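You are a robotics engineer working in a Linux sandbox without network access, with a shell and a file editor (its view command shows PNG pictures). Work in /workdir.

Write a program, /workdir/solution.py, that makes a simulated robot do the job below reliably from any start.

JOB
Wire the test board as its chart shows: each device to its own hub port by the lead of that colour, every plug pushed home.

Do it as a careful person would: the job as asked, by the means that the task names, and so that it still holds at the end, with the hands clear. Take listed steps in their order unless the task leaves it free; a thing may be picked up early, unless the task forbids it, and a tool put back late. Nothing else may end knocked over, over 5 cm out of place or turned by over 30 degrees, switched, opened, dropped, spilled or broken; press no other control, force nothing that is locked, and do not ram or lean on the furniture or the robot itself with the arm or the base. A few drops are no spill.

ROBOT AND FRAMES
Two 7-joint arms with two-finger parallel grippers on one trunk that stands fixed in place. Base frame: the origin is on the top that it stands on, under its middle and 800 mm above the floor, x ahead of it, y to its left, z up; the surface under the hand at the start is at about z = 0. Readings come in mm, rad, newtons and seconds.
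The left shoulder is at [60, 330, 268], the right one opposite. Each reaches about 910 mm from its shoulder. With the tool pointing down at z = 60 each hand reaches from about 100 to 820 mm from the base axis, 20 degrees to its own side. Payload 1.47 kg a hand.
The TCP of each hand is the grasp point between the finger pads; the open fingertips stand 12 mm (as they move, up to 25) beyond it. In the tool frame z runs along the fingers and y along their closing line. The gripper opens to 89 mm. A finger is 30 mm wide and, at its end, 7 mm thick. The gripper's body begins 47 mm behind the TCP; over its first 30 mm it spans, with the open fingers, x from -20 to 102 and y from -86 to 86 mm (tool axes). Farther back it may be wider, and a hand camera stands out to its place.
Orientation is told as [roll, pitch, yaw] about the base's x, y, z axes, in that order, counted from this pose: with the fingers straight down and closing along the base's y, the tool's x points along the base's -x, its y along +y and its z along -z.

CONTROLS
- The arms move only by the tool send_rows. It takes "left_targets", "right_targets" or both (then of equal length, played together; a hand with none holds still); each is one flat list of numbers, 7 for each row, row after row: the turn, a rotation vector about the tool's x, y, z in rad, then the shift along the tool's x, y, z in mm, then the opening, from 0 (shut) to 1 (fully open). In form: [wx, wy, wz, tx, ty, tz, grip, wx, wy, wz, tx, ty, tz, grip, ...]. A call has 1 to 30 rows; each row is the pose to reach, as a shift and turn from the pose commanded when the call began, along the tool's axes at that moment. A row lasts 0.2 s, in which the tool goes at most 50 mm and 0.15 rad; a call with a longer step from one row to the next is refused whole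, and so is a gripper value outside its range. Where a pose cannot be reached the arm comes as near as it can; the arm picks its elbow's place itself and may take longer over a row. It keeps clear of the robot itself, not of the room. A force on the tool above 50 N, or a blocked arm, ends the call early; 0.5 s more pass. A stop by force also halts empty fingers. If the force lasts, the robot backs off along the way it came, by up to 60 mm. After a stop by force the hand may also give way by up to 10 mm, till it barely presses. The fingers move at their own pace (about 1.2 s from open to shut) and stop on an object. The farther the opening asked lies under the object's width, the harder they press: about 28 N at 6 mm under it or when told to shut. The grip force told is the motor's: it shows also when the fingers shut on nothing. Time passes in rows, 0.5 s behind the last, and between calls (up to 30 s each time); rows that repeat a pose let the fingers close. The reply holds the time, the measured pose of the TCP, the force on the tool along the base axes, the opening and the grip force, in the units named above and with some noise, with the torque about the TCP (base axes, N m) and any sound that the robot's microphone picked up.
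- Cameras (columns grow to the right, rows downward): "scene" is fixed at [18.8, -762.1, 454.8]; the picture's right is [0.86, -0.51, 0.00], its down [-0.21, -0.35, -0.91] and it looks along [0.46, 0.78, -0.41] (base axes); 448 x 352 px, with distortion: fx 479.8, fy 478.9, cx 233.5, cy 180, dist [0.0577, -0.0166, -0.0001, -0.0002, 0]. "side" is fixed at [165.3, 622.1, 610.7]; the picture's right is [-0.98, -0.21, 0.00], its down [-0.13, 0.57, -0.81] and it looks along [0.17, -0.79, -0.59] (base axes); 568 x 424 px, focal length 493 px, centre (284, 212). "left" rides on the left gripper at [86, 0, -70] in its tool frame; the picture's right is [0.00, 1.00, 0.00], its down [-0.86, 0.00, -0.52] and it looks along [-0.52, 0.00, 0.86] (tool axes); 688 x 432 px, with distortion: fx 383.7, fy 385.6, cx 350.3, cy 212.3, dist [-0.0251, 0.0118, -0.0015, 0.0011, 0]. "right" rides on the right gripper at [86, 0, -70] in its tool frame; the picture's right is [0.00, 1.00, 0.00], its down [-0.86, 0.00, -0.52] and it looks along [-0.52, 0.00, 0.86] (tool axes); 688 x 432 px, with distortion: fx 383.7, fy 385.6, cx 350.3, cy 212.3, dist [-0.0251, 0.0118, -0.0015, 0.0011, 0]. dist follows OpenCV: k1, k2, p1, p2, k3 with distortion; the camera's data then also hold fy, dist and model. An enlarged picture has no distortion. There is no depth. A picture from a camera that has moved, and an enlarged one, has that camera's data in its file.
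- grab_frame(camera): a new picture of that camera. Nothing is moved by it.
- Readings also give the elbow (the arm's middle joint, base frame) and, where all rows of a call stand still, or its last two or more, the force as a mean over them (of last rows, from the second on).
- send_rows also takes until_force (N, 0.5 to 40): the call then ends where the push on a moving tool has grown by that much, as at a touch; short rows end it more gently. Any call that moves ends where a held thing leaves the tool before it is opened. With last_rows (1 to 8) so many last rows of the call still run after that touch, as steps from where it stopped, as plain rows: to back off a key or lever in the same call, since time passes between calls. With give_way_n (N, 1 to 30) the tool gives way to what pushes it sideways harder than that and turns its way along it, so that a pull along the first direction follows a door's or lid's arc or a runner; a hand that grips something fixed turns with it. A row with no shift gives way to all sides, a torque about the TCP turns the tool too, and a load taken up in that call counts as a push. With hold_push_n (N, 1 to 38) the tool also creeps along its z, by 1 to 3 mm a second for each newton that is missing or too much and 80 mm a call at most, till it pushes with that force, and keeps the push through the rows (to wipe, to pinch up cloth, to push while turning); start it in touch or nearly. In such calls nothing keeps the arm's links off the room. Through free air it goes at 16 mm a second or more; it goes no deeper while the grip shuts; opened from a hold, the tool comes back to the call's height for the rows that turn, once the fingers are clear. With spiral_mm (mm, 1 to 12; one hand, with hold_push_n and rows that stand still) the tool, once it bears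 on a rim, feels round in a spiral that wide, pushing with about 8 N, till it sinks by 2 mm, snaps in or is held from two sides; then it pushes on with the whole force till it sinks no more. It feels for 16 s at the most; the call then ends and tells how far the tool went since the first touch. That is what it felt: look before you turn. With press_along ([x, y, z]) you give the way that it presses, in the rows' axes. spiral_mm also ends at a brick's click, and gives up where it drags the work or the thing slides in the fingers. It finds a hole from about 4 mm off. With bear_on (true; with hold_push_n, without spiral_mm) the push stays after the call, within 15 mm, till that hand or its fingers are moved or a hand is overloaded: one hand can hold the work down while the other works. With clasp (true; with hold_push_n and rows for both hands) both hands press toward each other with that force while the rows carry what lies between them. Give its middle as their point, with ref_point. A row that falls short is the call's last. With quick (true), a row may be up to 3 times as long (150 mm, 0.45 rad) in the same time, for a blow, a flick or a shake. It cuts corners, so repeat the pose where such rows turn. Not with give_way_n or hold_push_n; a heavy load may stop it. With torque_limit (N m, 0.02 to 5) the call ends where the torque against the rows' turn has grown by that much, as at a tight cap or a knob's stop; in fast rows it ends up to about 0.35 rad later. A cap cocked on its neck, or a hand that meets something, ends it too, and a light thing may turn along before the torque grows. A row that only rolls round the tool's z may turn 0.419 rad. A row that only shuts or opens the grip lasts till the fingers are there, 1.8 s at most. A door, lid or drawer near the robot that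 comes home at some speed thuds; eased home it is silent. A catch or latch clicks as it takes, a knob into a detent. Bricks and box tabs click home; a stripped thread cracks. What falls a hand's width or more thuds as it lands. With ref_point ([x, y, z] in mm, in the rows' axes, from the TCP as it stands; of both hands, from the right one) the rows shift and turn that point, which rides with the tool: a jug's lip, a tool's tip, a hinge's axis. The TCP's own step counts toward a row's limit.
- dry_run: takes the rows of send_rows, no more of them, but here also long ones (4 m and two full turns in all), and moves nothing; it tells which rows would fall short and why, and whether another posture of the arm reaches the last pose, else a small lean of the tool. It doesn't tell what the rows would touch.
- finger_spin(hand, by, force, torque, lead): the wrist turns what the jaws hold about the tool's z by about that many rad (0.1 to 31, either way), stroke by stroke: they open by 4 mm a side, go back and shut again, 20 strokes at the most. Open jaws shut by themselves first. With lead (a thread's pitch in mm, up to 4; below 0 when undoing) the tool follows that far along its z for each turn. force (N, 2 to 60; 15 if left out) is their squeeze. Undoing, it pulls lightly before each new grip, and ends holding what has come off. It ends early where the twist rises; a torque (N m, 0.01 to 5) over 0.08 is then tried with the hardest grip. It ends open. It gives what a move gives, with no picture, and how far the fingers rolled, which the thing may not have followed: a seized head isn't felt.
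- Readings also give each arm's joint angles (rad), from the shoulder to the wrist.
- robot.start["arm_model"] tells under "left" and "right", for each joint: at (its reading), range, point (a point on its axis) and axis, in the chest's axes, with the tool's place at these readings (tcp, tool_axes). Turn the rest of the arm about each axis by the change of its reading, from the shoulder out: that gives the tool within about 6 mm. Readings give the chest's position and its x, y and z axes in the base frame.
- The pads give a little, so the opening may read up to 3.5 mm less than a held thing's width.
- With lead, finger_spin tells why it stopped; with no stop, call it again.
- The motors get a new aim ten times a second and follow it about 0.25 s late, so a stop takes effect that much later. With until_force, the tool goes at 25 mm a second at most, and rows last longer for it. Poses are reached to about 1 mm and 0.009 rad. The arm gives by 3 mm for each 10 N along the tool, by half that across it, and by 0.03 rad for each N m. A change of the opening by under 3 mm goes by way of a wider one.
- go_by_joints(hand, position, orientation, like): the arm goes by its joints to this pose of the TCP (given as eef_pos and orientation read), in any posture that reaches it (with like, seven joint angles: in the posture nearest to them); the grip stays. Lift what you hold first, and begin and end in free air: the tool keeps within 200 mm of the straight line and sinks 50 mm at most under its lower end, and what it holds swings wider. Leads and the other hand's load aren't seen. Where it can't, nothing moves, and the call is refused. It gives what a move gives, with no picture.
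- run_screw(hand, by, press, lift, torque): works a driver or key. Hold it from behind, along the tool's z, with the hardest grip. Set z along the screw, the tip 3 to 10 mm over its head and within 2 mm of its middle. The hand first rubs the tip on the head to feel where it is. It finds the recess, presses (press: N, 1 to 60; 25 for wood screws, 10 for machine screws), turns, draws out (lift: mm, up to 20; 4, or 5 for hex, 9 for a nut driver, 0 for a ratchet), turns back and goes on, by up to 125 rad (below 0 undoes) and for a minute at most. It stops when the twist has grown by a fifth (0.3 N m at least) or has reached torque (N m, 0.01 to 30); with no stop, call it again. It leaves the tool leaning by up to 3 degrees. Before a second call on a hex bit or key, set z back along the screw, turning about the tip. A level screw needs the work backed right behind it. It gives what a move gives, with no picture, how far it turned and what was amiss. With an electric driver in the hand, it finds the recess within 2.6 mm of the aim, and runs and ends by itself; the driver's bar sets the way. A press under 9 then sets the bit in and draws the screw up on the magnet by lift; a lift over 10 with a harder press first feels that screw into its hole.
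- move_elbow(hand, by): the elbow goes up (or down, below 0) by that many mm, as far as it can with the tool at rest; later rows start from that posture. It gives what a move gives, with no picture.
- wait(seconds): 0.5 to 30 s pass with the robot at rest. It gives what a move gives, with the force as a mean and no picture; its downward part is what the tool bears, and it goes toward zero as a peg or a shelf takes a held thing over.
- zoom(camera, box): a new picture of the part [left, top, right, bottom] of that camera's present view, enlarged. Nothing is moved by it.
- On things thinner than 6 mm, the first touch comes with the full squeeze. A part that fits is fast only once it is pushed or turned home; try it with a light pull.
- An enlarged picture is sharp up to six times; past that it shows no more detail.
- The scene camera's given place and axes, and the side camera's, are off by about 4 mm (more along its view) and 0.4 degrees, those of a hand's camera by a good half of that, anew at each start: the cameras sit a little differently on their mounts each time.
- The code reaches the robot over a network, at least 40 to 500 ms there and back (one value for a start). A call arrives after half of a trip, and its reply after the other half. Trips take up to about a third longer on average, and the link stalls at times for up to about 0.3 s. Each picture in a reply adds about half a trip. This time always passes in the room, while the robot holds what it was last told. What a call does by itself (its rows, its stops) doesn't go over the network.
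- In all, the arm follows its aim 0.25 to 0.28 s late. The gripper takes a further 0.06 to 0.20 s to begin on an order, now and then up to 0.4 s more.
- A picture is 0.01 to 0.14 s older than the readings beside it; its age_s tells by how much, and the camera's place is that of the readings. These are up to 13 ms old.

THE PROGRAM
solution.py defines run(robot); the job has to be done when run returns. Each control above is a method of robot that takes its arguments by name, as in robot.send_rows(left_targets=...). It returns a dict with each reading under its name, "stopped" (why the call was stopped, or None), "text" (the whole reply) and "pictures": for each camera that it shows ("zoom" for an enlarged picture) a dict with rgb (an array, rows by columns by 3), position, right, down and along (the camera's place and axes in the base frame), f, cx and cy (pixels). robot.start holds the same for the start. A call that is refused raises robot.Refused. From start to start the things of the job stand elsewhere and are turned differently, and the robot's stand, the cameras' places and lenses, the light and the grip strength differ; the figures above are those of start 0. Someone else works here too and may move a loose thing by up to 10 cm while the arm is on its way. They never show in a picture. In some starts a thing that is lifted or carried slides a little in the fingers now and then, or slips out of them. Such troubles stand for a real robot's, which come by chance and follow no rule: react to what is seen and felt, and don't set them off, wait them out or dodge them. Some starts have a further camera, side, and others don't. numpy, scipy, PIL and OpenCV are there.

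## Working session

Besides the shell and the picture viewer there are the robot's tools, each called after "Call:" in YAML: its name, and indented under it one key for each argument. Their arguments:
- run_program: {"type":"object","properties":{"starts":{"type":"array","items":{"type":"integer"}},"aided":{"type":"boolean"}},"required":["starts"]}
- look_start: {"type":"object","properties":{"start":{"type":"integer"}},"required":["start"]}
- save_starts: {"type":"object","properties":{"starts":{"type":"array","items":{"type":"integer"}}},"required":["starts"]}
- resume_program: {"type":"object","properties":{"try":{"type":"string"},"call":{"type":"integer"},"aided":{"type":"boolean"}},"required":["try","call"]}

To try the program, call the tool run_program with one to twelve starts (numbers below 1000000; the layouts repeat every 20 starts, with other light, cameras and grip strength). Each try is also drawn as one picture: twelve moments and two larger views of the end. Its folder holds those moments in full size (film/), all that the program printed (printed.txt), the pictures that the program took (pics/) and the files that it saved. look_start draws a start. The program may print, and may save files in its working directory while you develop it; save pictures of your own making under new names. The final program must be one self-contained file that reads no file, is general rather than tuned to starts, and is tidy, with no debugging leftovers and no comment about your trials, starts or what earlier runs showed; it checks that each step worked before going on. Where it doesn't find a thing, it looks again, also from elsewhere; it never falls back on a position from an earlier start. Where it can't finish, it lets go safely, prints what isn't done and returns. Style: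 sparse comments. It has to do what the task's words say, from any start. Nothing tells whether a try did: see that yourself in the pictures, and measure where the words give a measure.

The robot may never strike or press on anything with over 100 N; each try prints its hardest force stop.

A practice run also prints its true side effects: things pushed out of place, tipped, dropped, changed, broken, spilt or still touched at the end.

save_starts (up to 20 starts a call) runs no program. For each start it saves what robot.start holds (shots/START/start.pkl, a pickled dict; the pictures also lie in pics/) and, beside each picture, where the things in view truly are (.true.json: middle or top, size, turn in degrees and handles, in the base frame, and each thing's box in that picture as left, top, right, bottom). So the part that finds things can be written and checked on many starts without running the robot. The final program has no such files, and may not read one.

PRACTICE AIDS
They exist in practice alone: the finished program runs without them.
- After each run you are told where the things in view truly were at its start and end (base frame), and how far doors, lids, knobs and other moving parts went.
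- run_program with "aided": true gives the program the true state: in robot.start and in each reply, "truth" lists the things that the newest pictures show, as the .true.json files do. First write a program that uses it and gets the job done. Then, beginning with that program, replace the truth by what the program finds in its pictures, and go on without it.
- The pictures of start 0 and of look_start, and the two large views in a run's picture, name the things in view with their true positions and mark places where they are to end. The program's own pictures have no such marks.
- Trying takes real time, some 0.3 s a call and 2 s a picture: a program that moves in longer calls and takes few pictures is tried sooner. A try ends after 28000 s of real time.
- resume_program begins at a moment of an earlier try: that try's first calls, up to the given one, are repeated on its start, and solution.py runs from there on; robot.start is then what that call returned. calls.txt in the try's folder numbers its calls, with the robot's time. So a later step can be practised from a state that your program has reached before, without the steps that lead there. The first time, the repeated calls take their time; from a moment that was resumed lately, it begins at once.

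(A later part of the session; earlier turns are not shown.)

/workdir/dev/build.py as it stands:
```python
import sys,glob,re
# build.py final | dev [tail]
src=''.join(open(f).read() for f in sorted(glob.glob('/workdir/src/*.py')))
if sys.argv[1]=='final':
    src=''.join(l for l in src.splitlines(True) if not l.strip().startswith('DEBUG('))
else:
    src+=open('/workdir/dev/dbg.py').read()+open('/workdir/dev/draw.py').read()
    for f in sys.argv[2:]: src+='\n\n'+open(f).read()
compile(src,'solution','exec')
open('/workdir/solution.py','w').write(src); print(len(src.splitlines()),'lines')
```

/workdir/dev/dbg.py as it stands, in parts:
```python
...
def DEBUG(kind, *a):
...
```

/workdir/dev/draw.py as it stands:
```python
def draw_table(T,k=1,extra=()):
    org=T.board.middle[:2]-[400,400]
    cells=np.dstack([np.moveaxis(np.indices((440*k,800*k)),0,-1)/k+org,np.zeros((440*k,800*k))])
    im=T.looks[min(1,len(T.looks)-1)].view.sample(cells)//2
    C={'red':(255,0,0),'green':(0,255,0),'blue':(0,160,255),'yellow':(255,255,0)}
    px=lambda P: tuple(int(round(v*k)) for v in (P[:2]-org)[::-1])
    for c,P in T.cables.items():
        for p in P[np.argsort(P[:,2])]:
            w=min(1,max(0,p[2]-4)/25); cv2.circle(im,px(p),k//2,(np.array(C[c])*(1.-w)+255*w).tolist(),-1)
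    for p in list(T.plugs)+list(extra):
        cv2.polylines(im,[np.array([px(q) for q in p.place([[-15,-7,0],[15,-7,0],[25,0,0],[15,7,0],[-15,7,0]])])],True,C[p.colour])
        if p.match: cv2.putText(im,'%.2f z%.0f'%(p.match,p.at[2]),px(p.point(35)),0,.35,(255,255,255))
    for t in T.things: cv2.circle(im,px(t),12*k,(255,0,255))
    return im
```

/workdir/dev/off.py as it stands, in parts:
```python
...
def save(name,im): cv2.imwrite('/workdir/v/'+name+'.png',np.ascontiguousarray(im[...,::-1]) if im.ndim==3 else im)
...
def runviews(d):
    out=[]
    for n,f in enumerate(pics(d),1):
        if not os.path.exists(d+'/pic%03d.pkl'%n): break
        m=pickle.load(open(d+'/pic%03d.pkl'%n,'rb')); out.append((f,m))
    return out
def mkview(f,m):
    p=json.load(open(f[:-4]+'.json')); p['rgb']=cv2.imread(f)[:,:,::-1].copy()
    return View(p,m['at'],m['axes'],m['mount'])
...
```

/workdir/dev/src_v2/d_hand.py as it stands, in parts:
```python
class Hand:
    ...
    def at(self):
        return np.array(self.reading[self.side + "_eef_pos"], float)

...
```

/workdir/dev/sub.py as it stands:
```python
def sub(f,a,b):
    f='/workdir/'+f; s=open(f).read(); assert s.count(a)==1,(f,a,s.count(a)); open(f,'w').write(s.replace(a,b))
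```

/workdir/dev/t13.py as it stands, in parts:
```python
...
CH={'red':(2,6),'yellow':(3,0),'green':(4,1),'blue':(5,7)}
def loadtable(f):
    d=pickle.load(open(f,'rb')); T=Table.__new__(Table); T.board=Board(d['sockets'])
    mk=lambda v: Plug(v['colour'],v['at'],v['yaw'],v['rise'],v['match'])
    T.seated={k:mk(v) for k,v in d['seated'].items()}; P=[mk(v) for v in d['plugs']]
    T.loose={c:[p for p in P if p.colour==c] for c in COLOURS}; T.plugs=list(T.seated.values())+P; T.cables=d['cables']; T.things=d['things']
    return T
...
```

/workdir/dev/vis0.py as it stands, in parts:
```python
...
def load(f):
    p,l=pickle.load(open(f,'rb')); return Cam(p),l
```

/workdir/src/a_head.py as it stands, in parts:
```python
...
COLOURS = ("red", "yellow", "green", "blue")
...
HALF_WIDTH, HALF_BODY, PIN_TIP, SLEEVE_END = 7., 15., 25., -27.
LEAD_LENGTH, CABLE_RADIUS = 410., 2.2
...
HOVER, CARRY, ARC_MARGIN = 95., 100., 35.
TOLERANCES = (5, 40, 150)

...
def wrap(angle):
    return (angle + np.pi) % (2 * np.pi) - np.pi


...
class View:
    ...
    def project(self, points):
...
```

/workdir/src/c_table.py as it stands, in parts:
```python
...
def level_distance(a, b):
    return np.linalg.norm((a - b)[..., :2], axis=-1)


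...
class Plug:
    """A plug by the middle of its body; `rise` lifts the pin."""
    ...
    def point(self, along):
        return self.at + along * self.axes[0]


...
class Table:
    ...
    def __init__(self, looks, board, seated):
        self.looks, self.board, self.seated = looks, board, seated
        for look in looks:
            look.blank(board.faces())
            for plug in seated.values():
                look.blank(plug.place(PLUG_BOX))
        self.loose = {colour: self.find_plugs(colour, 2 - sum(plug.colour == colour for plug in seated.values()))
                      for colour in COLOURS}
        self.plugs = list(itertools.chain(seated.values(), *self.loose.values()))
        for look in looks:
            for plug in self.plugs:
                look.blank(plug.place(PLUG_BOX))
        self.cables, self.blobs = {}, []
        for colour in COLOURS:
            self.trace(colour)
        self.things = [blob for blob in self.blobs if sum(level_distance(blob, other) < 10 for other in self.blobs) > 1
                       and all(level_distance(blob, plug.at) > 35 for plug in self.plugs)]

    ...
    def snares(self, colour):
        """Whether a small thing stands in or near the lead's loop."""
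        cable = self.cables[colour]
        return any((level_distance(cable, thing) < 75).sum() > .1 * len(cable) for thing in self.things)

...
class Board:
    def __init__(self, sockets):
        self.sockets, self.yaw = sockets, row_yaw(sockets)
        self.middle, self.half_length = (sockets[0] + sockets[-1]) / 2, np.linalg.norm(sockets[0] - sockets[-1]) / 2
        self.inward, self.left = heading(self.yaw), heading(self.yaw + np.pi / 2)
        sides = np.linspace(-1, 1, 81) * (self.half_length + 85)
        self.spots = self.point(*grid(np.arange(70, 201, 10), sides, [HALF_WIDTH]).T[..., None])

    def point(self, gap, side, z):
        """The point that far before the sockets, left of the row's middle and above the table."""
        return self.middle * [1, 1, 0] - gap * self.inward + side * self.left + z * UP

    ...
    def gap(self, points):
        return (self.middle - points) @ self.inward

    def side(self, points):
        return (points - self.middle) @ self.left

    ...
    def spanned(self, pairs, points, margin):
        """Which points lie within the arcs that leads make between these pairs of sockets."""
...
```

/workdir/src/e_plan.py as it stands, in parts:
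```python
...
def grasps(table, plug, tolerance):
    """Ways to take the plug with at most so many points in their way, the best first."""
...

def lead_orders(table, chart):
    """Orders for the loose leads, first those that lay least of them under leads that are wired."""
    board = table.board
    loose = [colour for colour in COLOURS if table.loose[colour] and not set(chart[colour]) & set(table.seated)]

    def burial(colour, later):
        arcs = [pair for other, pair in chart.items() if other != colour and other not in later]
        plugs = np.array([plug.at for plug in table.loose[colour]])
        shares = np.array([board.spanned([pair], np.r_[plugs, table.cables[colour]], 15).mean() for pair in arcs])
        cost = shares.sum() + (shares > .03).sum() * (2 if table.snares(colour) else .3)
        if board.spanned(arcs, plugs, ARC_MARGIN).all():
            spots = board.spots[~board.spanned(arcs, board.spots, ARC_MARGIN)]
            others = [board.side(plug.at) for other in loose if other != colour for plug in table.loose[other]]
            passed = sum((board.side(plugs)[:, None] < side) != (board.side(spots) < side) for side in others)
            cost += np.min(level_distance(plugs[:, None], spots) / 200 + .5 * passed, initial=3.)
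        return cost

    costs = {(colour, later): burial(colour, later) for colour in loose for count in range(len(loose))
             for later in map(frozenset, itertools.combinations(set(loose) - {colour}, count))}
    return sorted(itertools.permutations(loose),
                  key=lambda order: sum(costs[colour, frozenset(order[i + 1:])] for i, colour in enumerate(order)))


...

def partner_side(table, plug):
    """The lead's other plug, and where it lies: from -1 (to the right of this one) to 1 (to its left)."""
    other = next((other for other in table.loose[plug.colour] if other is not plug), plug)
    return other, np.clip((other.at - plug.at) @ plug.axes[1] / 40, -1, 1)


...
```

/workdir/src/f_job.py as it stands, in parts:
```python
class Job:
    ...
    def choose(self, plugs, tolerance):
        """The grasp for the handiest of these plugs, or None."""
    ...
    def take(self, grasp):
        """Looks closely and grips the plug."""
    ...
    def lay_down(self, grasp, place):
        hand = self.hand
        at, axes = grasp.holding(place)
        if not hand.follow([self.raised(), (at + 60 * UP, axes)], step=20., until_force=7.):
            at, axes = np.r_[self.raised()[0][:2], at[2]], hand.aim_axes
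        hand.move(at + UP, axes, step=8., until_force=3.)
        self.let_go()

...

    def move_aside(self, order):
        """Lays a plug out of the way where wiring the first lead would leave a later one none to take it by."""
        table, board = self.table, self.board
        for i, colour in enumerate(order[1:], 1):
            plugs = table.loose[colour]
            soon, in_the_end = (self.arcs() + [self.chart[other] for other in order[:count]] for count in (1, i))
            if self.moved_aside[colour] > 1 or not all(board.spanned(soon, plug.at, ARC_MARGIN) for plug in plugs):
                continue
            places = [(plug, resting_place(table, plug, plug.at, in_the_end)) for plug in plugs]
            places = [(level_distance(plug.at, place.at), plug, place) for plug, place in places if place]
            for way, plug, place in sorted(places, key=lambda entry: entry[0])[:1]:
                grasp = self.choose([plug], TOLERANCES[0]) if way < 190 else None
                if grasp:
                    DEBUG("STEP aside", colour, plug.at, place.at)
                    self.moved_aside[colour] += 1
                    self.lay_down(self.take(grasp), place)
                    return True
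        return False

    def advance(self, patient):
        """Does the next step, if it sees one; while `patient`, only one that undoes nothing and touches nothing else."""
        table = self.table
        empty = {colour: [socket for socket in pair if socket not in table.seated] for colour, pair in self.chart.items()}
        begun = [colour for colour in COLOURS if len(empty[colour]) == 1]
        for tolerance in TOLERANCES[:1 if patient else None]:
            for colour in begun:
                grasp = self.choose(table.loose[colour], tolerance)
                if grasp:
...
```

View /workdir/v/a.png

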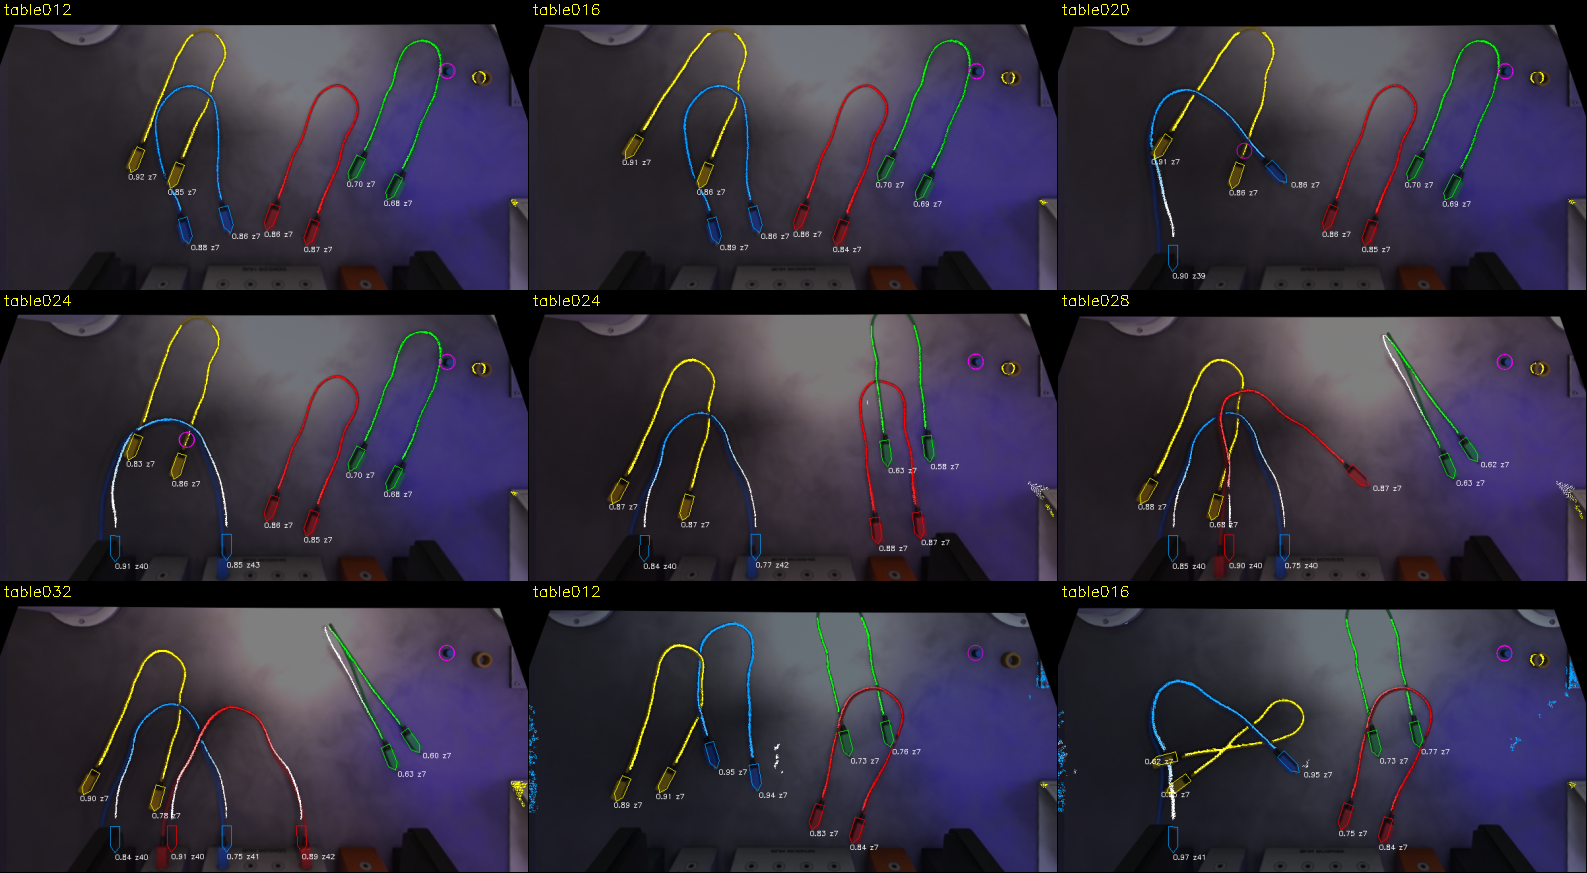

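```bash
cd /workdir && python3 - <<'E'
exec(open('/workdir/dev/sub.py').read())
s=open('src/e_plan.py').read()
a=s.index('def lead_orders('); b=s.index('def partner_side(')
s=s[:a]+'''def ways_out(table, colour, arcs):
    """Where a lead's plugs should go, the outer one first, so that these arcs won't come to lie on them."""
    board, plugs = table.board, table.loose[colour]
    if not any(board.spanned(arcs, plug.at, ARC_MARGIN) for plug in plugs):
        return []
    ends = board.side(board.sockets[np.ravel(arcs)])
    sense = np.sign(np.mean([board.side(plug.at) for plug in plugs]) - (ends.min() + ends.max()) / 2)
    ways = [(plug, board.point(min(board.gap(plug.at), 105), sense * ((sense * ends).max() + room), HALF_WIDTH))
            for plug, room in zip(sorted(plugs, key=lambda plug: -sense * board.side(plug.at)), ASIDE)]
    return [(plug, spot) for plug, spot in ways if sense * (board.side(spot) - board.side(plug.at)) > 15]


def lead_orders(table, chart):
    """Orders for the loose leads, first those that lay least of them under leads that are wired."""
    board = table.board
    loose = [colour for colour in COLOURS if table.loose[colour] and not set(chart[colour]) & set(table.seated)]

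    def burial(colour, later):
        arcs = [pair for other, pair in chart.items() if other != colour and other not in later]
        lead = np.r_[[plug.at for plug in table.loose[colour]], table.cables[colour]]
        shares = np.array([board.spanned([pair], lead, 15).mean() for pair in arcs])
        others = np.array([board.side(plug.at) for plug in table.plugs if plug.colour in loose and plug.colour != colour])
        moves = [level_distance(plug.at, spot) / 600 + .3 * np.sum((others < board.side(plug.at)) != (others < board.side(spot)))
                 for plug, spot in ways_out(table, colour, arcs)]
        return shares.sum() + (shares > .03).sum() * (2 if table.snares(colour) else .3) + sum(moves)

    costs = {(colour, later): burial(colour, later) for colour in loose for count in range(len(loose))
             for later in map(frozenset, itertools.combinations(set(loose) - {colour}, count))}
    return sorted(itertools.permutations(loose),
                  key=lambda order: sum(costs[colour, frozenset(order[i + 1:])] for i, colour in enumerate(order)))


def resting_place(table, plug, near, thrift=.12):
    """A free place to lay a plug down; each mm from the given point counts as `thrift` mm less room."""
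    board = table.board
    room = np.min([table.room(board.spots + along * board.inward, [plug]) for along in (-25, 0, 20)], 0)
    spot = board.spots[np.argmax(np.minimum(room, 45) - thrift * level_distance(board.spots, near))]
    way = spot - plug.point(-150)
    return Plug(plug.colour, spot, board.yaw + np.clip(wrap(np.arctan2(way[1], way[0]) - board.yaw), -.5, .5))


'''+s[b:]
open('src/e_plan.py','w').write(s)
s=open('src/f_job.py').read()
a=s.index('    def move_aside('); b=s.index('    def advance(')
s=s[:a]+'''    def move_aside(self, order):
        """Lays a plug of a later lead out of the way, if wiring the first would bury it."""
        table, board = self.table, self.board
        for i, colour in enumerate(order[1:], 1):
            arcs = self.arcs() + [self.chart[other] for other in order[:i]]
            places = np.array([plug.at for plug in table.loose[colour]])
            buried = board.spanned(self.arcs(), places, 0).any()
            if buried or self.moved_aside[colour] > 3 or not board.spanned([self.chart[order[0]]], places, ARC_MARGIN).any():
                continue
            for plug, spot in ways_out(table, colour, arcs)[:1]:
                grasp = self.choose([plug], TOLERANCES[1]) if level_distance(plug.at, spot) < LEAD_LENGTH / 2 else None
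                if grasp:
                    DEBUG("STEP aside", colour, plug.at, spot)
                    self.moved_aside[colour] += 1
                    self.lay_down(self.take(grasp), resting_place(table, plug, spot, thrift=1.))
                    return True
        return False

'''+s[b:]
open('src/f_job.py','w').write(s)
sub('src/a_head.py','TOLERANCES = (5, 40, 150)','ASIDE = (100., 50.)\nTOLERANCES = (5, 40, 150)')
sub('src/c_table.py','(self.half_length + 85)','(self.half_length + 100)')
sub('src/c_table.py','level_distance(blob, plug.at) > 35','level_distance(blob, plug.at) > 60')
E
cat > dev/t14.py <<'E'
__name__='x'; exec(open('/workdir/dev/t13.py').read())
for f in sorted(glob.glob('/workdir/runs/01[03]_*/table012.pkl')):
    T=loadtable(f)
    O=lead_orders(T,CH)
    print(f[14:-13],[''.join(c[0] for c in o) for o in O[:3]],[(p.at[:2].round().tolist(),resting_place(T,p,s,1.).at[:2].round().tolist(),len(grasps(T,p,5)),len(grasps(T,p,40))) for p,s in ways_out(T,'yellow',[CH[c] for c in ('blue','red','green')])])
E
python3 dev/t14.py
```

```text
010_start0 ['brgy', 'rgyb', 'bgry'] [([387.0, -278.0], [384.0, -385.0], 12, 12), ([396.0, -214.0], [384.0, -337.0], 12, 12)]
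010_start1 ['brgy', 'rgyb', 'rgby'] [([352.0, -311.0], [354.0, -385.0], 12, 12), ([329.0, -251.0], [344.0, -352.0], 12, 12)]
010_start12 ['brgy', 'rgyb', 'bryg'] [([358.0, -281.0], [353.0, -385.0], 12, 12), ([377.0, -221.0], [373.0, -336.0], 12, 12)]
010_start13 ['brgy', 'rgyb', 'rgby'] [([365.0, -268.0], [365.0, -335.0], 12, 12), ([352.0, -201.0], [345.0, -303.0], 12, 12)]
010_start14 ['brgy', 'bryg', 'rgyb'] [([303.0, -396.0], [346.0, -486.0], 12, 12), ([336.0, -341.0], [356.0, -453.0], 12, 12)]
010_start16 ['brgy', 'bryg', 'bgry'] [([303.0, -333.0], [345.0, -436.0], 12, 12), ([302.0, -269.0], [345.0, -387.0], 12, 12)]
010_start18 ['brgy', 'rgyb', 'rgby'] [([293.0, -254.0], [354.0, -386.0], 12, 12), ([316.0, -194.0], [354.0, -337.0], 8, 12)]
010_start19 ['brgy', 'bryg', 'rybg'] [([328.0, -235.0], [345.0, -334.0], 12, 12), ([345.0, -173.0], [355.0, -285.0], 12, 12)]
010_start2 ['brgy', 'rgyb', 'bgry'] [([323.0, -285.0], [344.0, -384.0], 12, 12), ([295.0, -227.0], [354.0, -335.0], 12, 12)]
010_start3 ['brgy', 'bgry', 'rgyb'] [([314.0, -276.0], [344.0, -385.0], 12, 12), ([282.0, -220.0], [344.0, -337.0], 12, 12)]
013_start100 ['brgy', 'rgyb', 'bgry'] [([388.0, -277.0], [385.0, -385.0], 12, 12), ([397.0, -213.0], [385.0, -336.0], 12, 12)]
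013_start102 ['brgy', 'rgyb', 'bgry'] [([323.0, -285.0], [345.0, -385.0], 12, 12), ([295.0, -228.0], [355.0, -336.0], 12, 12)]
013_start104 ['brgy', 'rgyb', 'bgry'] [([320.0, -293.0], [354.0, -385.0], 12, 12), ([333.0, -229.0], [344.0, -344.0], 12, 12)]
013_start106 ['brgy', 'rgyb', 'gbry'] [([344.0, -286.0], [345.0, -386.0], 12, 12), ([343.0, -222.0], [345.0, -337.0], 12, 12)]
013_start110 ['brgy', 'rgyb', 'rgby'] [([360.0, -330.0], [355.0, -385.0], 12, 12), ([360.0, -266.0], [355.0, -336.0], 12, 12)]
013_start111 ['brgy', 'rgyb', 'bgry'] [([359.0, -293.0], [355.0, -385.0], 12, 12), ([377.0, -231.0], [375.0, -344.0], 12, 12)]
013_start112 ['brgy', 'rgyb', 'bryg'] [([359.0, -282.0], [355.0, -385.0], 12, 12), ([378.0, -221.0], [375.0, -336.0], 12, 12)]
013_start113 ['brgy', 'rgyb', 'rbgy'] [([364.0, -269.0], [364.0, -335.0], 12, 12), ([351.0, -202.0], [344.0, -303.0], 12, 12)]
013_start118 ['brgy', 'rgyb', 'rgby'] [([292.0, -254.0], [354.0, -386.0], 11, 12), ([316.0, -194.0], [354.0, -337.0], 10, 12)]
013_start119 ['brgy', 'bryg', 'rybg'] [([327.0, -236.0], [345.0, -335.0], 12, 12), ([344.0, -174.0], [355.0, -286.0], 12, 12)]
```

```bash
cd /workdir && python3 dev/build.py dev && python3 - <<'E'
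exec(open('/workdir/dev/off.py').read())
ims=[]
for d in ('010_start14','010_start16','013_start100','013_start119'):
    V=runviews('/workdir/runs/'+d); B=Board(pickle.load(open('/workdir/runs/'+d+'/table012.pkl','rb'))['sockets'])
    v=min((mkview(f,m) for f,m in V[9:12]),key=lambda v:v.at[1]); im=v.rgb.copy()
    for side in (-325,-375):
        P=v.project(np.array([B.point(g,side,0) for g in (70,200)])).astype(int); cv2.line(im,tuple(P[0]),tuple(P[1]),(255,0,255),1)
    ims.append(cv2.resize(im,None,fx=.7,fy=.7))
save('a',np.vstack([np.hstack(ims[:2]),np.hstack(ims[2:])]))
E
```

```text
1186 lines
```

View /workdir/v/a.png

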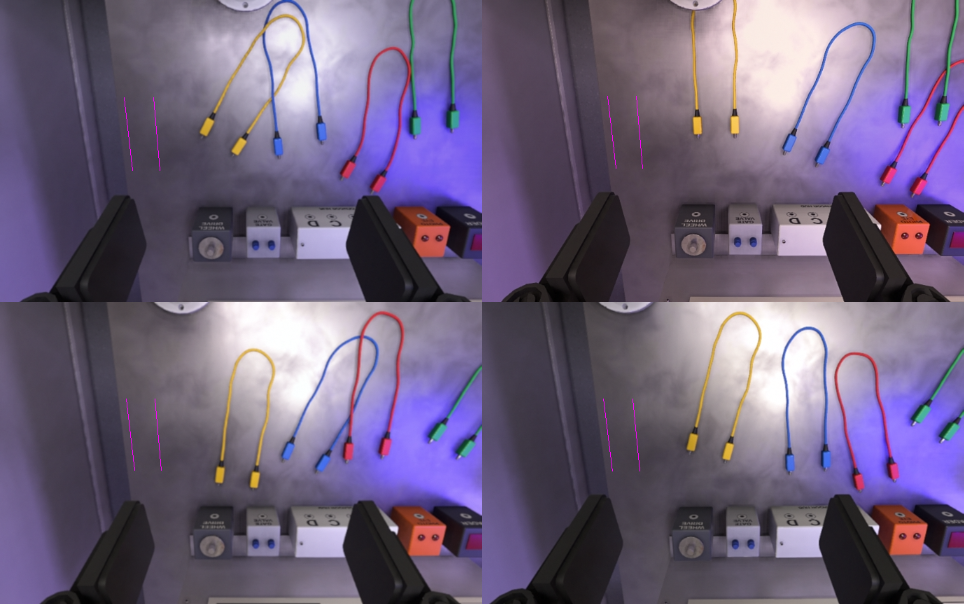

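Call:
run_program:
  starts: [121,123,125,127,128,129,134,135,136,137,138,133]
  aided: true

```text
start 121: the program ran to its end; ended at 631 s after 240 calls; force stops 0; side effects: none; picture: runs/014_start121/film.png
truly, at the start (base frame, mm): green lead middle [272.0, 147.0, 3.0]; green plug middle [395.0, 191.0, 7.0], turned -84.0 degrees; green plug middle [401.0, 127.0, 7.0], turned -84.0 degrees; red lead middle [224.0, -32.0, 3.0]; red plug middle [331.0, 43.0, 7.0], turned -69.0 degrees; red plug middle [354.0, -16.0, 7.0], turned -69.0 degrees; blue lead middle [216.0, -133.0, 3.0]; blue plug middle [345.0, -114.0, 7.0], turned -96.0 degrees; blue plug middle [339.0, -178.0, 7.0], turned -96.0 degrees; yellow lead middle [221.0, -325.0, 3.0]; yellow plug middle [329.0, -251.0, 7.0], turned -69.0 degrees; yellow plug middle [351.0, -311.0, 7.0], turned -69.0 degrees
truly, at the end (base frame, mm): green lead middle [330.0, 12.0, 28.0]; green plug middle [439.0, -79.0, 40.0], turned -91.0 degrees; green plug middle [439.0, 80.0, 40.0], turned 172.0 degrees; red lead middle [321.0, -102.0, 19.0]; red plug middle [439.0, -3.0, 39.0], turned -90.0 degrees; red plug middle [439.0, -200.0, 40.0], turned -90.0 degrees; blue lead middle [319.0, -201.0, 17.0]; blue plug middle [439.0, -117.0, 40.0], turned -90.0 degrees; blue plug middle [439.0, -285.0, 40.0], turned -90.0 degrees; yellow lead middle [324.0, 52.0, 21.0]; yellow plug middle [439.0, 165.0, 40.0], turned -90.0 degrees; yellow plug middle [439.0, -41.0, 40.0], turned -90.0 degrees; carrier leaflet middle [449.0, 520.0, 133.0], turned -90.0 degrees
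All four leads are wired as the chart shows, every plug pushed home.

start 123: the program ran to its end; ended at 647 s after 243 calls; force stops 0; side effects: none; picture: runs/014_start123/film.png
truly, at the start (base frame, mm): green lead middle [137.0, 50.0, 4.0]; green plug middle [261.0, 84.0, 8.0], turned -90.0 degrees; green plug middle [265.0, 20.0, 7.0], turned -89.0 degrees; red lead middle [266.0, 71.0, 3.0]; red plug middle [391.0, 110.0, 7.0], turned -87.0 degrees; red plug middle [395.0, 46.0, 7.0], turned -87.0 degrees; blue lead middle [222.0, -174.0, 3.0]; blue plug middle [306.0, -74.0, 7.0], turned -54.0 degrees; blue plug middle [344.0, -126.0, 7.0], turned -54.0 degrees; yellow lead middle [187.0, -310.0, 3.0]; yellow plug middle [282.0, -220.0, 7.0], turned -60.0 degrees; yellow plug middle [313.0, -276.0, 7.0], turned -60.0 degrees; blue chip capsule middle [162.0, 215.0, 6.0], turned 180.0 degrees; brass ballast ring middle [172.0, 265.0, 6.0], turned 180.0 degrees
truly, at the end (base frame, mm): green lead middle [329.0, 11.0, 28.0]; green plug middle [438.0, -79.0, 39.0], turned -90.0 degrees; green plug middle [439.0, 80.0, 40.0], turned 6.0 degrees; red lead middle [322.0, -102.0, 20.0]; red plug middle [439.0, -3.0, 40.0], turned -90.0 degrees; red plug middle [438.0, -200.0, 41.0], turned -90.0 degrees; blue lead middle [320.0, -201.0, 18.0]; blue plug middle [439.0, -117.0, 40.0], turned -90.0 degrees; blue plug middle [439.0, -285.0, 40.0], turned -90.0 degrees; yellow lead middle [324.0, 52.0, 21.0]; yellow plug middle [439.0, 165.0, 40.0], turned -90.0 degrees; yellow plug middle [439.0, -41.0, 40.0], turned -90.0 degrees; carrier leaflet middle [449.0, 520.0, 133.0], turned -90.0 degrees; red funnel insert middle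 [230.0, 445.0, 14.0], turned 180.0 degrees; numbered carrier body middle [168.0, 442.0, 15.0], turned -160.0 degrees; ribbed carrier foot middle [197.0, 510.0, 9.0], turned 180.0 degrees
All four leads are wired as the chart shows, every plug pushed home.

start 125: the program ran to its end; ended at 634 s after 237 calls; force stops 0; side effects: none; picture: runs/014_start125/film.png
truly, at the start (base frame, mm): green lead middle [273.0, 91.0, 4.0]; green plug middle [369.0, 180.0, 7.0], turned -63.0 degrees; green plug middle [399.0, 123.0, 7.0], turned -61.0 degrees; red lead middle [261.0, 51.0, 4.0]; red plug middle [391.0, 64.0, 8.0], turned -100.0 degrees; red plug middle [381.0, 0.0, 7.0], turned -97.0 degrees; blue lead middle [227.0, -78.0, 3.0]; blue plug middle [357.0, -93.0, 7.0], turned -111.0 degrees; blue plug middle [334.0, -153.0, 7.0], turned -111.0 degrees; yellow lead middle [188.0, -228.0, 3.0]; yellow plug middle [317.0, -212.0, 7.0], turned -97.0 degrees; yellow plug middle [309.0, -276.0, 7.0], turned -97.0 degrees
truly, at the end (base frame, mm): green lead middle [318.0, 3.0, 20.0]; green plug middle [439.0, 80.0, 40.0], turned -90.0 degrees; green plug middle [438.0, -79.0, 39.0], turned -7.0 degrees; red lead middle [322.0, -101.0, 19.0]; red plug middle [439.0, -3.0, 40.0], turned -90.0 degrees; red plug middle [439.0, -200.0, 40.0], turned -90.0 degrees; blue lead middle [319.0, -201.0, 16.0]; blue plug middle [438.0, -117.0, 39.0], turned -90.0 degrees; blue plug middle [438.0, -285.0, 39.0], turned -90.0 degrees; yellow lead middle [322.0, 59.0, 24.0]; yellow plug middle [439.0, 165.0, 40.0], turned -90.0 degrees; yellow plug middle [439.0, -41.0, 40.0], turned -90.0 degrees; carrier leaflet middle [449.0, 520.0, 133.0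], turned -90.0 degrees; red funnel insert middle [230.0, 445.0, 14.0], turned 180.0 degrees; numbered carrier body middle [168.0, 442.0, 15.0], turned -160.0 degrees; ribbed carrier foot middle [197.0, 510.0, 9.0], turned 180.0 degrees
All four leads are wired as the chart shows, every plug pushed home.

start 127: the program ran to its end; ended at 628 s after 240 calls; force stops 0; side effects: none; picture: runs/014_start127/film.png
truly, at the start (base frame, mm): green lead middle [238.0, 77.0, 3.0]; green plug middle [341.0, 158.0, 7.0], turned -66.0 degrees; green plug middle [367.0, 99.0, 7.0], turned -66.0 degrees; red lead middle [259.0, -12.0, 3.0]; red plug middle [384.0, 28.0, 7.0], turned -87.0 degrees; red plug middle [388.0, -36.0, 7.0], turned -87.0 degrees; blue lead middle [235.0, -119.0, 3.0]; blue plug middle [359.0, -79.0, 7.0], turned -86.0 degrees; blue plug middle [363.0, -143.0, 7.0], turned -86.0 degrees; yellow lead middle [179.0, -217.0, 3.0]; yellow plug middle [309.0, -227.0, 7.0], turned -109.0 degrees; yellow plug middle [289.0, -288.0, 7.0], turned -109.0 degrees; blue chip capsule middle [162.0, 215.0, 6.0], turned 180.0 degrees; brass ballast ring middle [172.0, 265.0, 6.0], turned 180.0 degrees
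truly, at the end (base frame, mm): green lead middle [318.0, -1.0, 19.0]; green plug middle [439.0, 80.0, 40.0], turned -90.0 degrees; green plug middle [439.0, -79.0, 40.0], turned -90.0 degrees; red lead middle [322.0, -102.0, 20.0]; red plug middle [439.0, -3.0, 40.0], turned -90.0 degrees; red plug middle [438.0, -200.0, 41.0], turned -90.0 degrees; blue lead middle [319.0, -201.0, 18.0]; blue plug middle [439.0, -117.0, 40.0], turned -90.0 degrees; blue plug middle [439.0, -285.0, 40.0], turned -90.0 degrees; yellow lead middle [323.0, 59.0, 22.0]; yellow plug middle [439.0, 165.0, 40.0], turned -90.0 degrees; yellow plug middle [439.0, -41.0, 40.0], turned -90.0 degrees; carrier leaflet middle [449.0, 520.0, 133.0], turned -90.0 degrees; red funnel insert middle [230.0, 445.0, 14.0], turned 180.0 degrees; numbered carrier body middle [168.0, 442.0, 15.0], turned -160.0 degrees; ribbed carrier foot middle [197.0, 510.0, 9.0], turned 180.0 degrees
All four leads are wired as the chart shows, every plug pushed home.

start 128: the program ran to its end; ended at 594 s after 239 calls; force stops 0; side effects: none; picture: runs/014_start128/film.png
truly, at the start (base frame, mm): green lead middle [233.0, 56.0, 3.0]; green plug middle [331.0, 141.0, 7.0], turned -63.0 degrees; green plug middle [360.0, 84.0, 7.0], turned -63.0 degrees; red lead middle [275.0, -42.0, 3.0]; red plug middle [392.0, 17.0, 7.0], turned -78.0 degrees; red plug middle [406.0, -46.0, 7.0], turned -78.0 degrees; blue lead middle [234.0, -199.0, 5.0]; blue plug middle [332.0, -111.0, 7.0], turned -59.0 degrees; blue plug middle [360.0, -170.0, 7.0], turned -62.0 degrees; yellow lead middle [275.0, -271.0, 3.0]; yellow plug middle [404.0, -254.0, 7.0], turned -96.0 degrees; yellow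 plug middle [398.0, -317.0, 7.0], turned -94.0 degrees; blue chip capsule middle [162.0, 215.0, 6.0], turned 180.0 degrees; brass ballast ring middle [172.0, 265.0, 6.0], turned 180.0 degrees
truly, at the end (base frame, mm): green lead middle [318.0, -1.0, 19.0]; green plug middle [439.0, 80.0, 40.0], turned -90.0 degrees; green plug middle [439.0, -79.0, 40.0], turned -90.0 degrees; red lead middle [322.0, -102.0, 19.0]; red plug middle [439.0, -3.0, 40.0], turned -90.0 degrees; red plug middle [439.0, -200.0, 40.0], turned -90.0 degrees; blue lead middle [320.0, -202.0, 18.0]; blue plug middle [439.0, -117.0, 40.0], turned -90.0 degrees; blue plug middle [439.0, -285.0, 40.0], turned -90.0 degrees; yellow lead middle [323.0, 59.0, 21.0]; yellow plug middle [439.0, 165.0, 40.0], turned -90.0 degrees; yellow plug middle [439.0, -41.0, 40.0], turned -90.0 degrees; carrier leaflet middle [449.0, 520.0, 133.0], turned -90.0 degrees; red funnel insert middle [230.0, 445.0, 14.0], turned 180.0 degrees; numbered carrier body middle [168.0, 442.0, 15.0], turned -160.0 degrees; ribbed carrier foot middle [197.0, 510.0, 9.0], turned 180.0 degrees
All four leads are wired as the chart shows, every plug pushed home.

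start 129: the program ran to its end; ended at 808 s after 319 calls; force stops 0; side effects: none; picture: runs/014_start129/film.png
truly, at the start (base frame, mm): green lead middle [133.0, 43.0, 3.0]; green plug middle [260.0, 74.0, 7.0], turned -91.0 degrees; green plug middle [259.0, 10.0, 7.0], turned -92.0 degrees; red lead middle [253.0, -12.0, 3.0]; red plug middle [367.0, 51.0, 7.0], turned -76.0 degrees; red plug middle [384.0, -11.0, 7.0], turned -75.0 degrees; blue lead middle [209.0, -154.0, 3.0]; blue plug middle [328.0, -100.0, 7.0], turned -80.0 degrees; blue plug middle [339.0, -163.0, 7.0], turned -80.0 degrees; yellow lead middle [278.0, -202.0, 3.0]; yellow plug middle [407.0, -170.0, 7.0], turned -124.0 degrees; yellow plug middle [371.0, -223.0, 7.0], turned -124.0 degrees; blue chip capsule middle [162.0, 215.0, 6.0], turned 180.0 degrees
truly, at the end (base frame, mm): green lead middle [329.0, 7.0, 28.0]; green plug middle [439.0, -79.0, 40.0], turned -90.0 degrees; green plug middle [439.0, 80.0, 40.0], turned 84.0 degrees; red lead middle [322.0, -102.0, 19.0]; red plug middle [439.0, -3.0, 40.0], turned -90.0 degrees; red plug middle [439.0, -200.0, 40.0], turned -90.0 degrees; blue lead middle [320.0, -201.0, 17.0]; blue plug middle [439.0, -117.0, 40.0], turned -90.0 degrees; blue plug middle [439.0, -285.0, 40.0], turned -90.0 degrees; yellow lead middle [337.0, 31.0, 22.0]; yellow plug middle [438.0, 165.0, 41.0], turned -90.0 degrees; yellow plug middle [438.0, -41.0, 39.0], turned -90.0 degrees; carrier leaflet middle [449.0, 520.0, 133.0], turned -90.0 degrees; blue chip capsule middle [162.0, 215.0, 6.0], turned 180.0 degrees; brass ballast ring middle [172.0, 265.0, 6.0], turned 180.0 degrees; red funnel insert middle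 [230.0, 445.0, 14.0], turned 180.0 degrees
All four leads are wired as the chart shows, every plug pushed home.

start 134: the program ran to its end; ended at 615 s after 241 calls; force stops 0; side effects: none; picture: runs/014_start134/film.png
truly, at the start (base frame, mm): green lead middle [169.0, -29.0, 3.0]; green plug middle [288.0, 25.0, 7.0], turned -80.0 degrees; green plug middle [299.0, -39.0, 7.0], turned -80.0 degrees; red lead middle [269.0, -93.0, 3.0]; red plug middle [404.0, -88.0, 7.0], turned -115.0 degrees; red plug middle [377.0, -146.0, 7.0], turned -115.0 degrees; blue lead middle [197.0, -258.0, 4.0]; blue plug middle [309.0, -200.0, 7.0], turned -80.0 degrees; blue plug middle [335.0, -273.0, 7.0], turned -83.0 degrees; yellow lead middle [210.0, -301.0, 4.0]; yellow plug middle [334.0, -340.0, 7.0], turned -123.0 degrees; yellow plug middle [300.0, -394.0, 7.0], turned -119.0 degrees; blue chip capsule middle [162.0, 115.0, 6.0], turned 180.0 degrees; brass ballast ring middle [172.0, 165.0, 6.0], turned 180.0 degrees
truly, at the end (base frame, mm): green lead middle [318.0, -98.0, 20.0]; green plug middle [439.0, -20.0, 40.0], turned -90.0 degrees; green plug middle [439.0, -179.0, 40.0], turned -90.0 degrees; red lead middle [323.0, -211.0, 19.0]; red plug middle [439.0, -103.0, 40.0], turned -90.0 degrees; red plug middle [439.0, -300.0, 40.0], turned -91.0 degrees; blue lead middle [320.0, -305.0, 18.0]; blue plug middle [438.0, -217.0, 41.0], turned -90.0 degrees; blue plug middle [439.0, -385.0, 40.0], turned -90.0 degrees; yellow lead middle [328.0, -34.0, 28.0]; yellow plug middle [439.0, -141.0, 40.0], turned -90.0 degrees; yellow plug middle [439.0, 65.0, 40.0], turned 52.0 degrees; carrier leaflet middle [449.0,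 420.0, 133.0], turned -90.0 degrees
All four leads are wired as the chart shows, every plug pushed home.

start 135: the program ran to its end; ended at 598 s after 239 calls; force stops 0; side effects: none; picture: runs/014_start135/film.png
truly, at the start (base frame, mm): green lead middle [235.0, 134.0, 3.0]; green plug middle [353.0, 190.0, 7.0], turned -79.0 degrees; green plug middle [365.0, 127.0, 7.0], turned -79.0 degrees; red lead middle [281.0, 19.0, 3.0]; red plug middle [411.0, 35.0, 7.0], turned -97.0 degrees; red plug middle [403.0, -28.0, 7.0], turned -97.0 degrees; blue lead middle [222.0, -83.0, 3.0]; blue plug middle [353.0, -83.0, 7.0], turned -104.0 degrees; blue plug middle [337.0, -145.0, 7.0], turned -104.0 degrees; yellow lead middle [214.0, -270.0, 3.0]; yellow plug middle [338.0, -231.0, 7.0], turned -86.0 degrees; yellow plug middle [342.0, -295.0, 7.0], turned -86.0 degrees; blue chip capsule middle [162.0, 215.0, 6.0], turned 180.0 degrees; brass ballast ring middle [172.0, 265.0, 6.0], turned 180.0 degrees
truly, at the end (base frame, mm): green lead middle [330.0, 12.0, 29.0]; green plug middle [439.0, -79.0, 40.0], turned -91.0 degrees; green plug middle [439.0, 80.0, 40.0], turned -102.0 degrees; red lead middle [322.0, -102.0, 20.0]; red plug middle [439.0, -3.0, 40.0], turned -90.0 degrees; red plug middle [439.0, -200.0, 40.0], turned -90.0 degrees; blue lead middle [320.0, -201.0, 18.0]; blue plug middle [439.0, -117.0, 40.0], turned -90.0 degrees; blue plug middle [439.0, -285.0, 40.0], turned -90.0 degrees; yellow lead middle [324.0, 52.0, 21.0]; yellow plug middle [439.0, 165.0, 40.0], turned -90.0 degrees; yellow plug middle [439.0, -41.0, 40.0], turned -90.0 degrees; carrier leaflet middle [449.0, 520.0, 133.0], turned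 -90.0 degrees
All four leads are wired as the chart shows, every plug pushed home.

start 136: the program ran to its end; ended at 1296 s after 671 calls; force stops 1, the hardest at 55 N; side effects: none; picture: runs/014_start136/film.png
truly, at the start (base frame, mm): green lead middle [153.0, 46.0, 4.0]; green plug middle [277.0, 87.0, 7.0], turned -86.0 degrees; green plug middle [282.0, 22.0, 7.0], turned -86.0 degrees; red lead middle [284.0, 88.0, 3.0]; red plug middle [414.0, 74.0, 7.0], turned -110.0 degrees; red plug middle [392.0, 14.0, 7.0], turned -110.0 degrees; blue lead middle [225.0, -97.0, 3.0]; blue plug middle [355.0, -111.0, 7.0], turned -111.0 degrees; blue plug middle [332.0, -171.0, 7.0], turned -111.0 degrees; yellow lead middle [174.0, -302.0, 3.0]; yellow plug middle [300.0, -268.0, 7.0], turned -89.0 degrees; yellow plug middle [301.0, -332.0, 7.0], turned -89.0 degrees; blue chip capsule middle [162.0, 165.0, 6.0], turned 180.0 degrees
truly, at the end (base frame, mm): green lead middle [163.0, -35.0, 5.0]; green plug middle [287.0, -18.0, 7.0], turned 111.0 degrees; green plug middle [283.0, 1.0, 7.0], turned 95.0 degrees; red lead middle [329.0, -144.0, 28.0]; red plug middle [439.0, -250.0, 40.0], turned -90.0 degrees; red plug middle [439.0, -53.0, 40.0], turned 91.0 degrees; blue lead middle [319.0, -252.0, 19.0]; blue plug middle [439.0, -167.0, 40.0], turned -90.0 degrees; blue plug middle [438.0, -335.0, 40.0], turned -90.0 degrees; yellow lead middle [322.0, 11.0, 24.0]; yellow plug middle [439.0, 115.0, 41.0], turned -90.0 degrees; yellow plug middle [439.0, -91.0, 40.0], turned -90.0 degrees; carrier leaflet middle [449.0, 470.0, 133.0], turned -90.0 degrees
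Stopped, no plug that is left can be taken; not wired for certain: green.

start 137: the program ran to its end; ended at 589 s after 220 calls; force stops 0; side effects: none; picture: runs/014_start137/film.png
truly, at the start (base frame, mm): green lead middle [144.0, 66.0, 3.0]; green plug middle [257.0, 130.0, 7.0], turned -75.0 degrees; green plug middle [274.0, 68.0, 7.0], turned -75.0 degrees; red lead middle [291.0, 31.0, 3.0]; red plug middle [407.0, 97.0, 7.0], turned -79.0 degrees; red plug middle [419.0, 34.0, 7.0], turned -79.0 degrees; blue lead middle [263.0, -222.0, 3.0]; blue plug middle [346.0, -122.0, 7.0], turned -56.0 degrees; blue plug middle [384.0, -174.0, 7.0], turned -55.0 degrees; yellow lead middle [153.0, -195.0, 4.0]; yellow plug middle [267.0, -132.0, 7.0], turned -76.0 degrees; yellow plug middle [284.0, -200.0, 7.0], turned -78.0 degrees; blue chip capsule middle [162.0, 215.0, 6.0], turned 180.0 degrees; brass ballast ring middle [172.0, 265.0, 6.0], turned 180.0 degrees
truly, at the end (base frame, mm): green lead middle [318.0, 0.0, 19.0]; green plug middle [439.0, 80.0, 40.0], turned -90.0 degrees; green plug middle [439.0, -79.0, 40.0], turned -90.0 degrees; red lead middle [322.0, -103.0, 21.0]; red plug middle [439.0, -3.0, 40.0], turned -90.0 degrees; red plug middle [439.0, -200.0, 40.0], turned -90.0 degrees; blue lead middle [328.0, -208.0, 27.0]; blue plug middle [439.0, -285.0, 40.0], turned 47.0 degrees; blue plug middle [439.0, -117.0, 40.0], turned -90.0 degrees; yellow lead middle [323.0, 59.0, 22.0]; yellow plug middle [439.0, 165.0, 40.0], turned -90.0 degrees; yellow plug middle [439.0, -41.0, 40.0], turned -90.0 degrees; carrier leaflet middle [449.0, 520.0, 133.0], turned -90.0 degrees; red funnel insert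 middle [230.0, 445.0, 14.0], turned 180.0 degrees; numbered carrier body middle [168.0, 442.0, 15.0], turned -160.0 degrees; ribbed carrier foot middle [197.0, 510.0, 9.0], turned 180.0 degrees
All four leads are wired as the chart shows, every plug pushed home.

start 138: the program ran to its end; ended at 870 s after 388 calls; force stops 0; side effects: none; picture: runs/014_start138/film.png
truly, at the start (base frame, mm): green lead middle [203.0, 159.0, 3.0]; green plug middle [334.0, 138.0, 7.0], turned -117.0 degrees; green plug middle [305.0, 80.0, 7.0], turned -117.0 degrees; red lead middle [272.0, 27.0, 3.0]; red plug middle [401.0, 12.0, 7.0], turned -111.0 degrees; red plug middle [379.0, -48.0, 7.0], turned -111.0 degrees; blue lead middle [268.0, -174.0, 4.0]; blue plug middle [381.0, -118.0, 7.0], turned -75.0 degrees; blue plug middle [398.0, -179.0, 7.0], turned -75.0 degrees; yellow lead middle [186.0, -175.0, 3.0]; yellow plug middle [316.0, -192.0, 7.0], turned -112.0 degrees; yellow plug middle [292.0, -252.0, 7.0], turned -112.0 degrees; blue chip capsule middle [162.0, 215.0, 6.0], turned 180.0 degrees; brass ballast ring middle [172.0, 265.0, 6.0], turned 180.0 degrees
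truly, at the end (base frame, mm): green lead middle [329.0, 12.0, 28.0]; green plug middle [439.0, -79.0, 40.0], turned -91.0 degrees; green plug middle [439.0, 80.0, 40.0], turned -15.0 degrees; red lead middle [322.0, -101.0, 19.0]; red plug middle [439.0, -3.0, 40.0], turned -90.0 degrees; red plug middle [439.0, -200.0, 40.0], turned -90.0 degrees; blue lead middle [320.0, -203.0, 18.0]; blue plug middle [439.0, -117.0, 41.0], turned -27.0 degrees; blue plug middle [439.0, -285.0, 40.0], turned -90.0 degrees; yellow lead middle [323.0, 55.0, 23.0]; yellow plug middle [439.0, -41.0, 40.0], turned 90.0 degrees; yellow plug middle [439.0, 165.0, 40.0], turned 90.0 degrees; carrier leaflet middle [449.0, 520.0, 133.0], turned -90.0 degrees; blue chip capsule middle [161.0, 217.0, 6.0], turned 175.0 degrees; brass ballast ring middle [172.0, 265.0, 6.0], turned 180.0 degrees; red funnel insert middle [230.0, 445.0, 14.0], turned 180.0 degrees
All four leads are wired as the chart shows, every plug pushed home.

start 133: the program ran to its end; ended at 692 s after 238 calls; force stops 0; side effects: none; picture: runs/014_start133/film.png
truly, at the start (base frame, mm): green lead middle [163.0, 73.0, 3.0]; green plug middle [280.0, 132.0, 7.0], turned -77.0 degrees; green plug middle [294.0, 69.0, 7.0], turned -77.0 degrees; red lead middle [297.0, 97.0, 6.0]; red plug middle [426.0, 87.0, 7.0], turned -109.0 degrees; red plug middle [405.0, 26.0, 7.0], turned -109.0 degrees; blue lead middle [204.0, -109.0, 4.0]; blue plug middle [345.0, -67.0, 7.0], turned -81.0 degrees; blue plug middle [311.0, -133.0, 7.0], turned -73.0 degrees; yellow lead middle [238.0, -194.0, 4.0]; yellow plug middle [351.0, -200.0, 7.0], turned -118.0 degrees; yellow plug middle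 [363.0, -267.0, 7.0], turned -112.0 degrees; blue chip capsule middle [162.0, 265.0, 6.0], turned 180.0 degrees; brass ballast ring middle [172.0, 315.0, 6.0], turned 180.0 degrees
truly, at the end (base frame, mm): green lead middle [318.0, 52.0, 18.0]; green plug middle [439.0, 130.0, 40.0], turned -90.0 degrees; green plug middle [439.0, -29.0, 39.0], turned -90.0 degrees; red lead middle [321.0, -50.0, 19.0]; red plug middle [439.0, 47.0, 40.0], turned -90.0 degrees; red plug middle [438.0, -150.0, 40.0], turned -91.0 degrees; blue lead middle [319.0, -154.0, 22.0]; blue plug middle [439.0, -67.0, 40.0], turned -91.0 degrees; blue plug middle [439.0, -235.0, 40.0], turned -90.0 degrees; yellow lead middle [323.0, 108.0, 20.0]; yellow plug middle [439.0, 215.0, 40.0], turned -90.0 degrees; yellow plug middle [439.0, 9.0, 39.0], turned -90.0 degrees; carrier leaflet middle [449.0, 570.0, 133.0], turned -90.0 degrees; red funnel insert middle [230.0, 495.0, 14.0], turned 180.0 degrees; numbered carrier body middle [168.0, 492.0, 15.0], turned -160.0 degrees; brass ballast ring middle [172.0, 315.0, 6.0], turned 180.0 degrees
All four leads are wired as the chart shows, every plug pushed home.
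```

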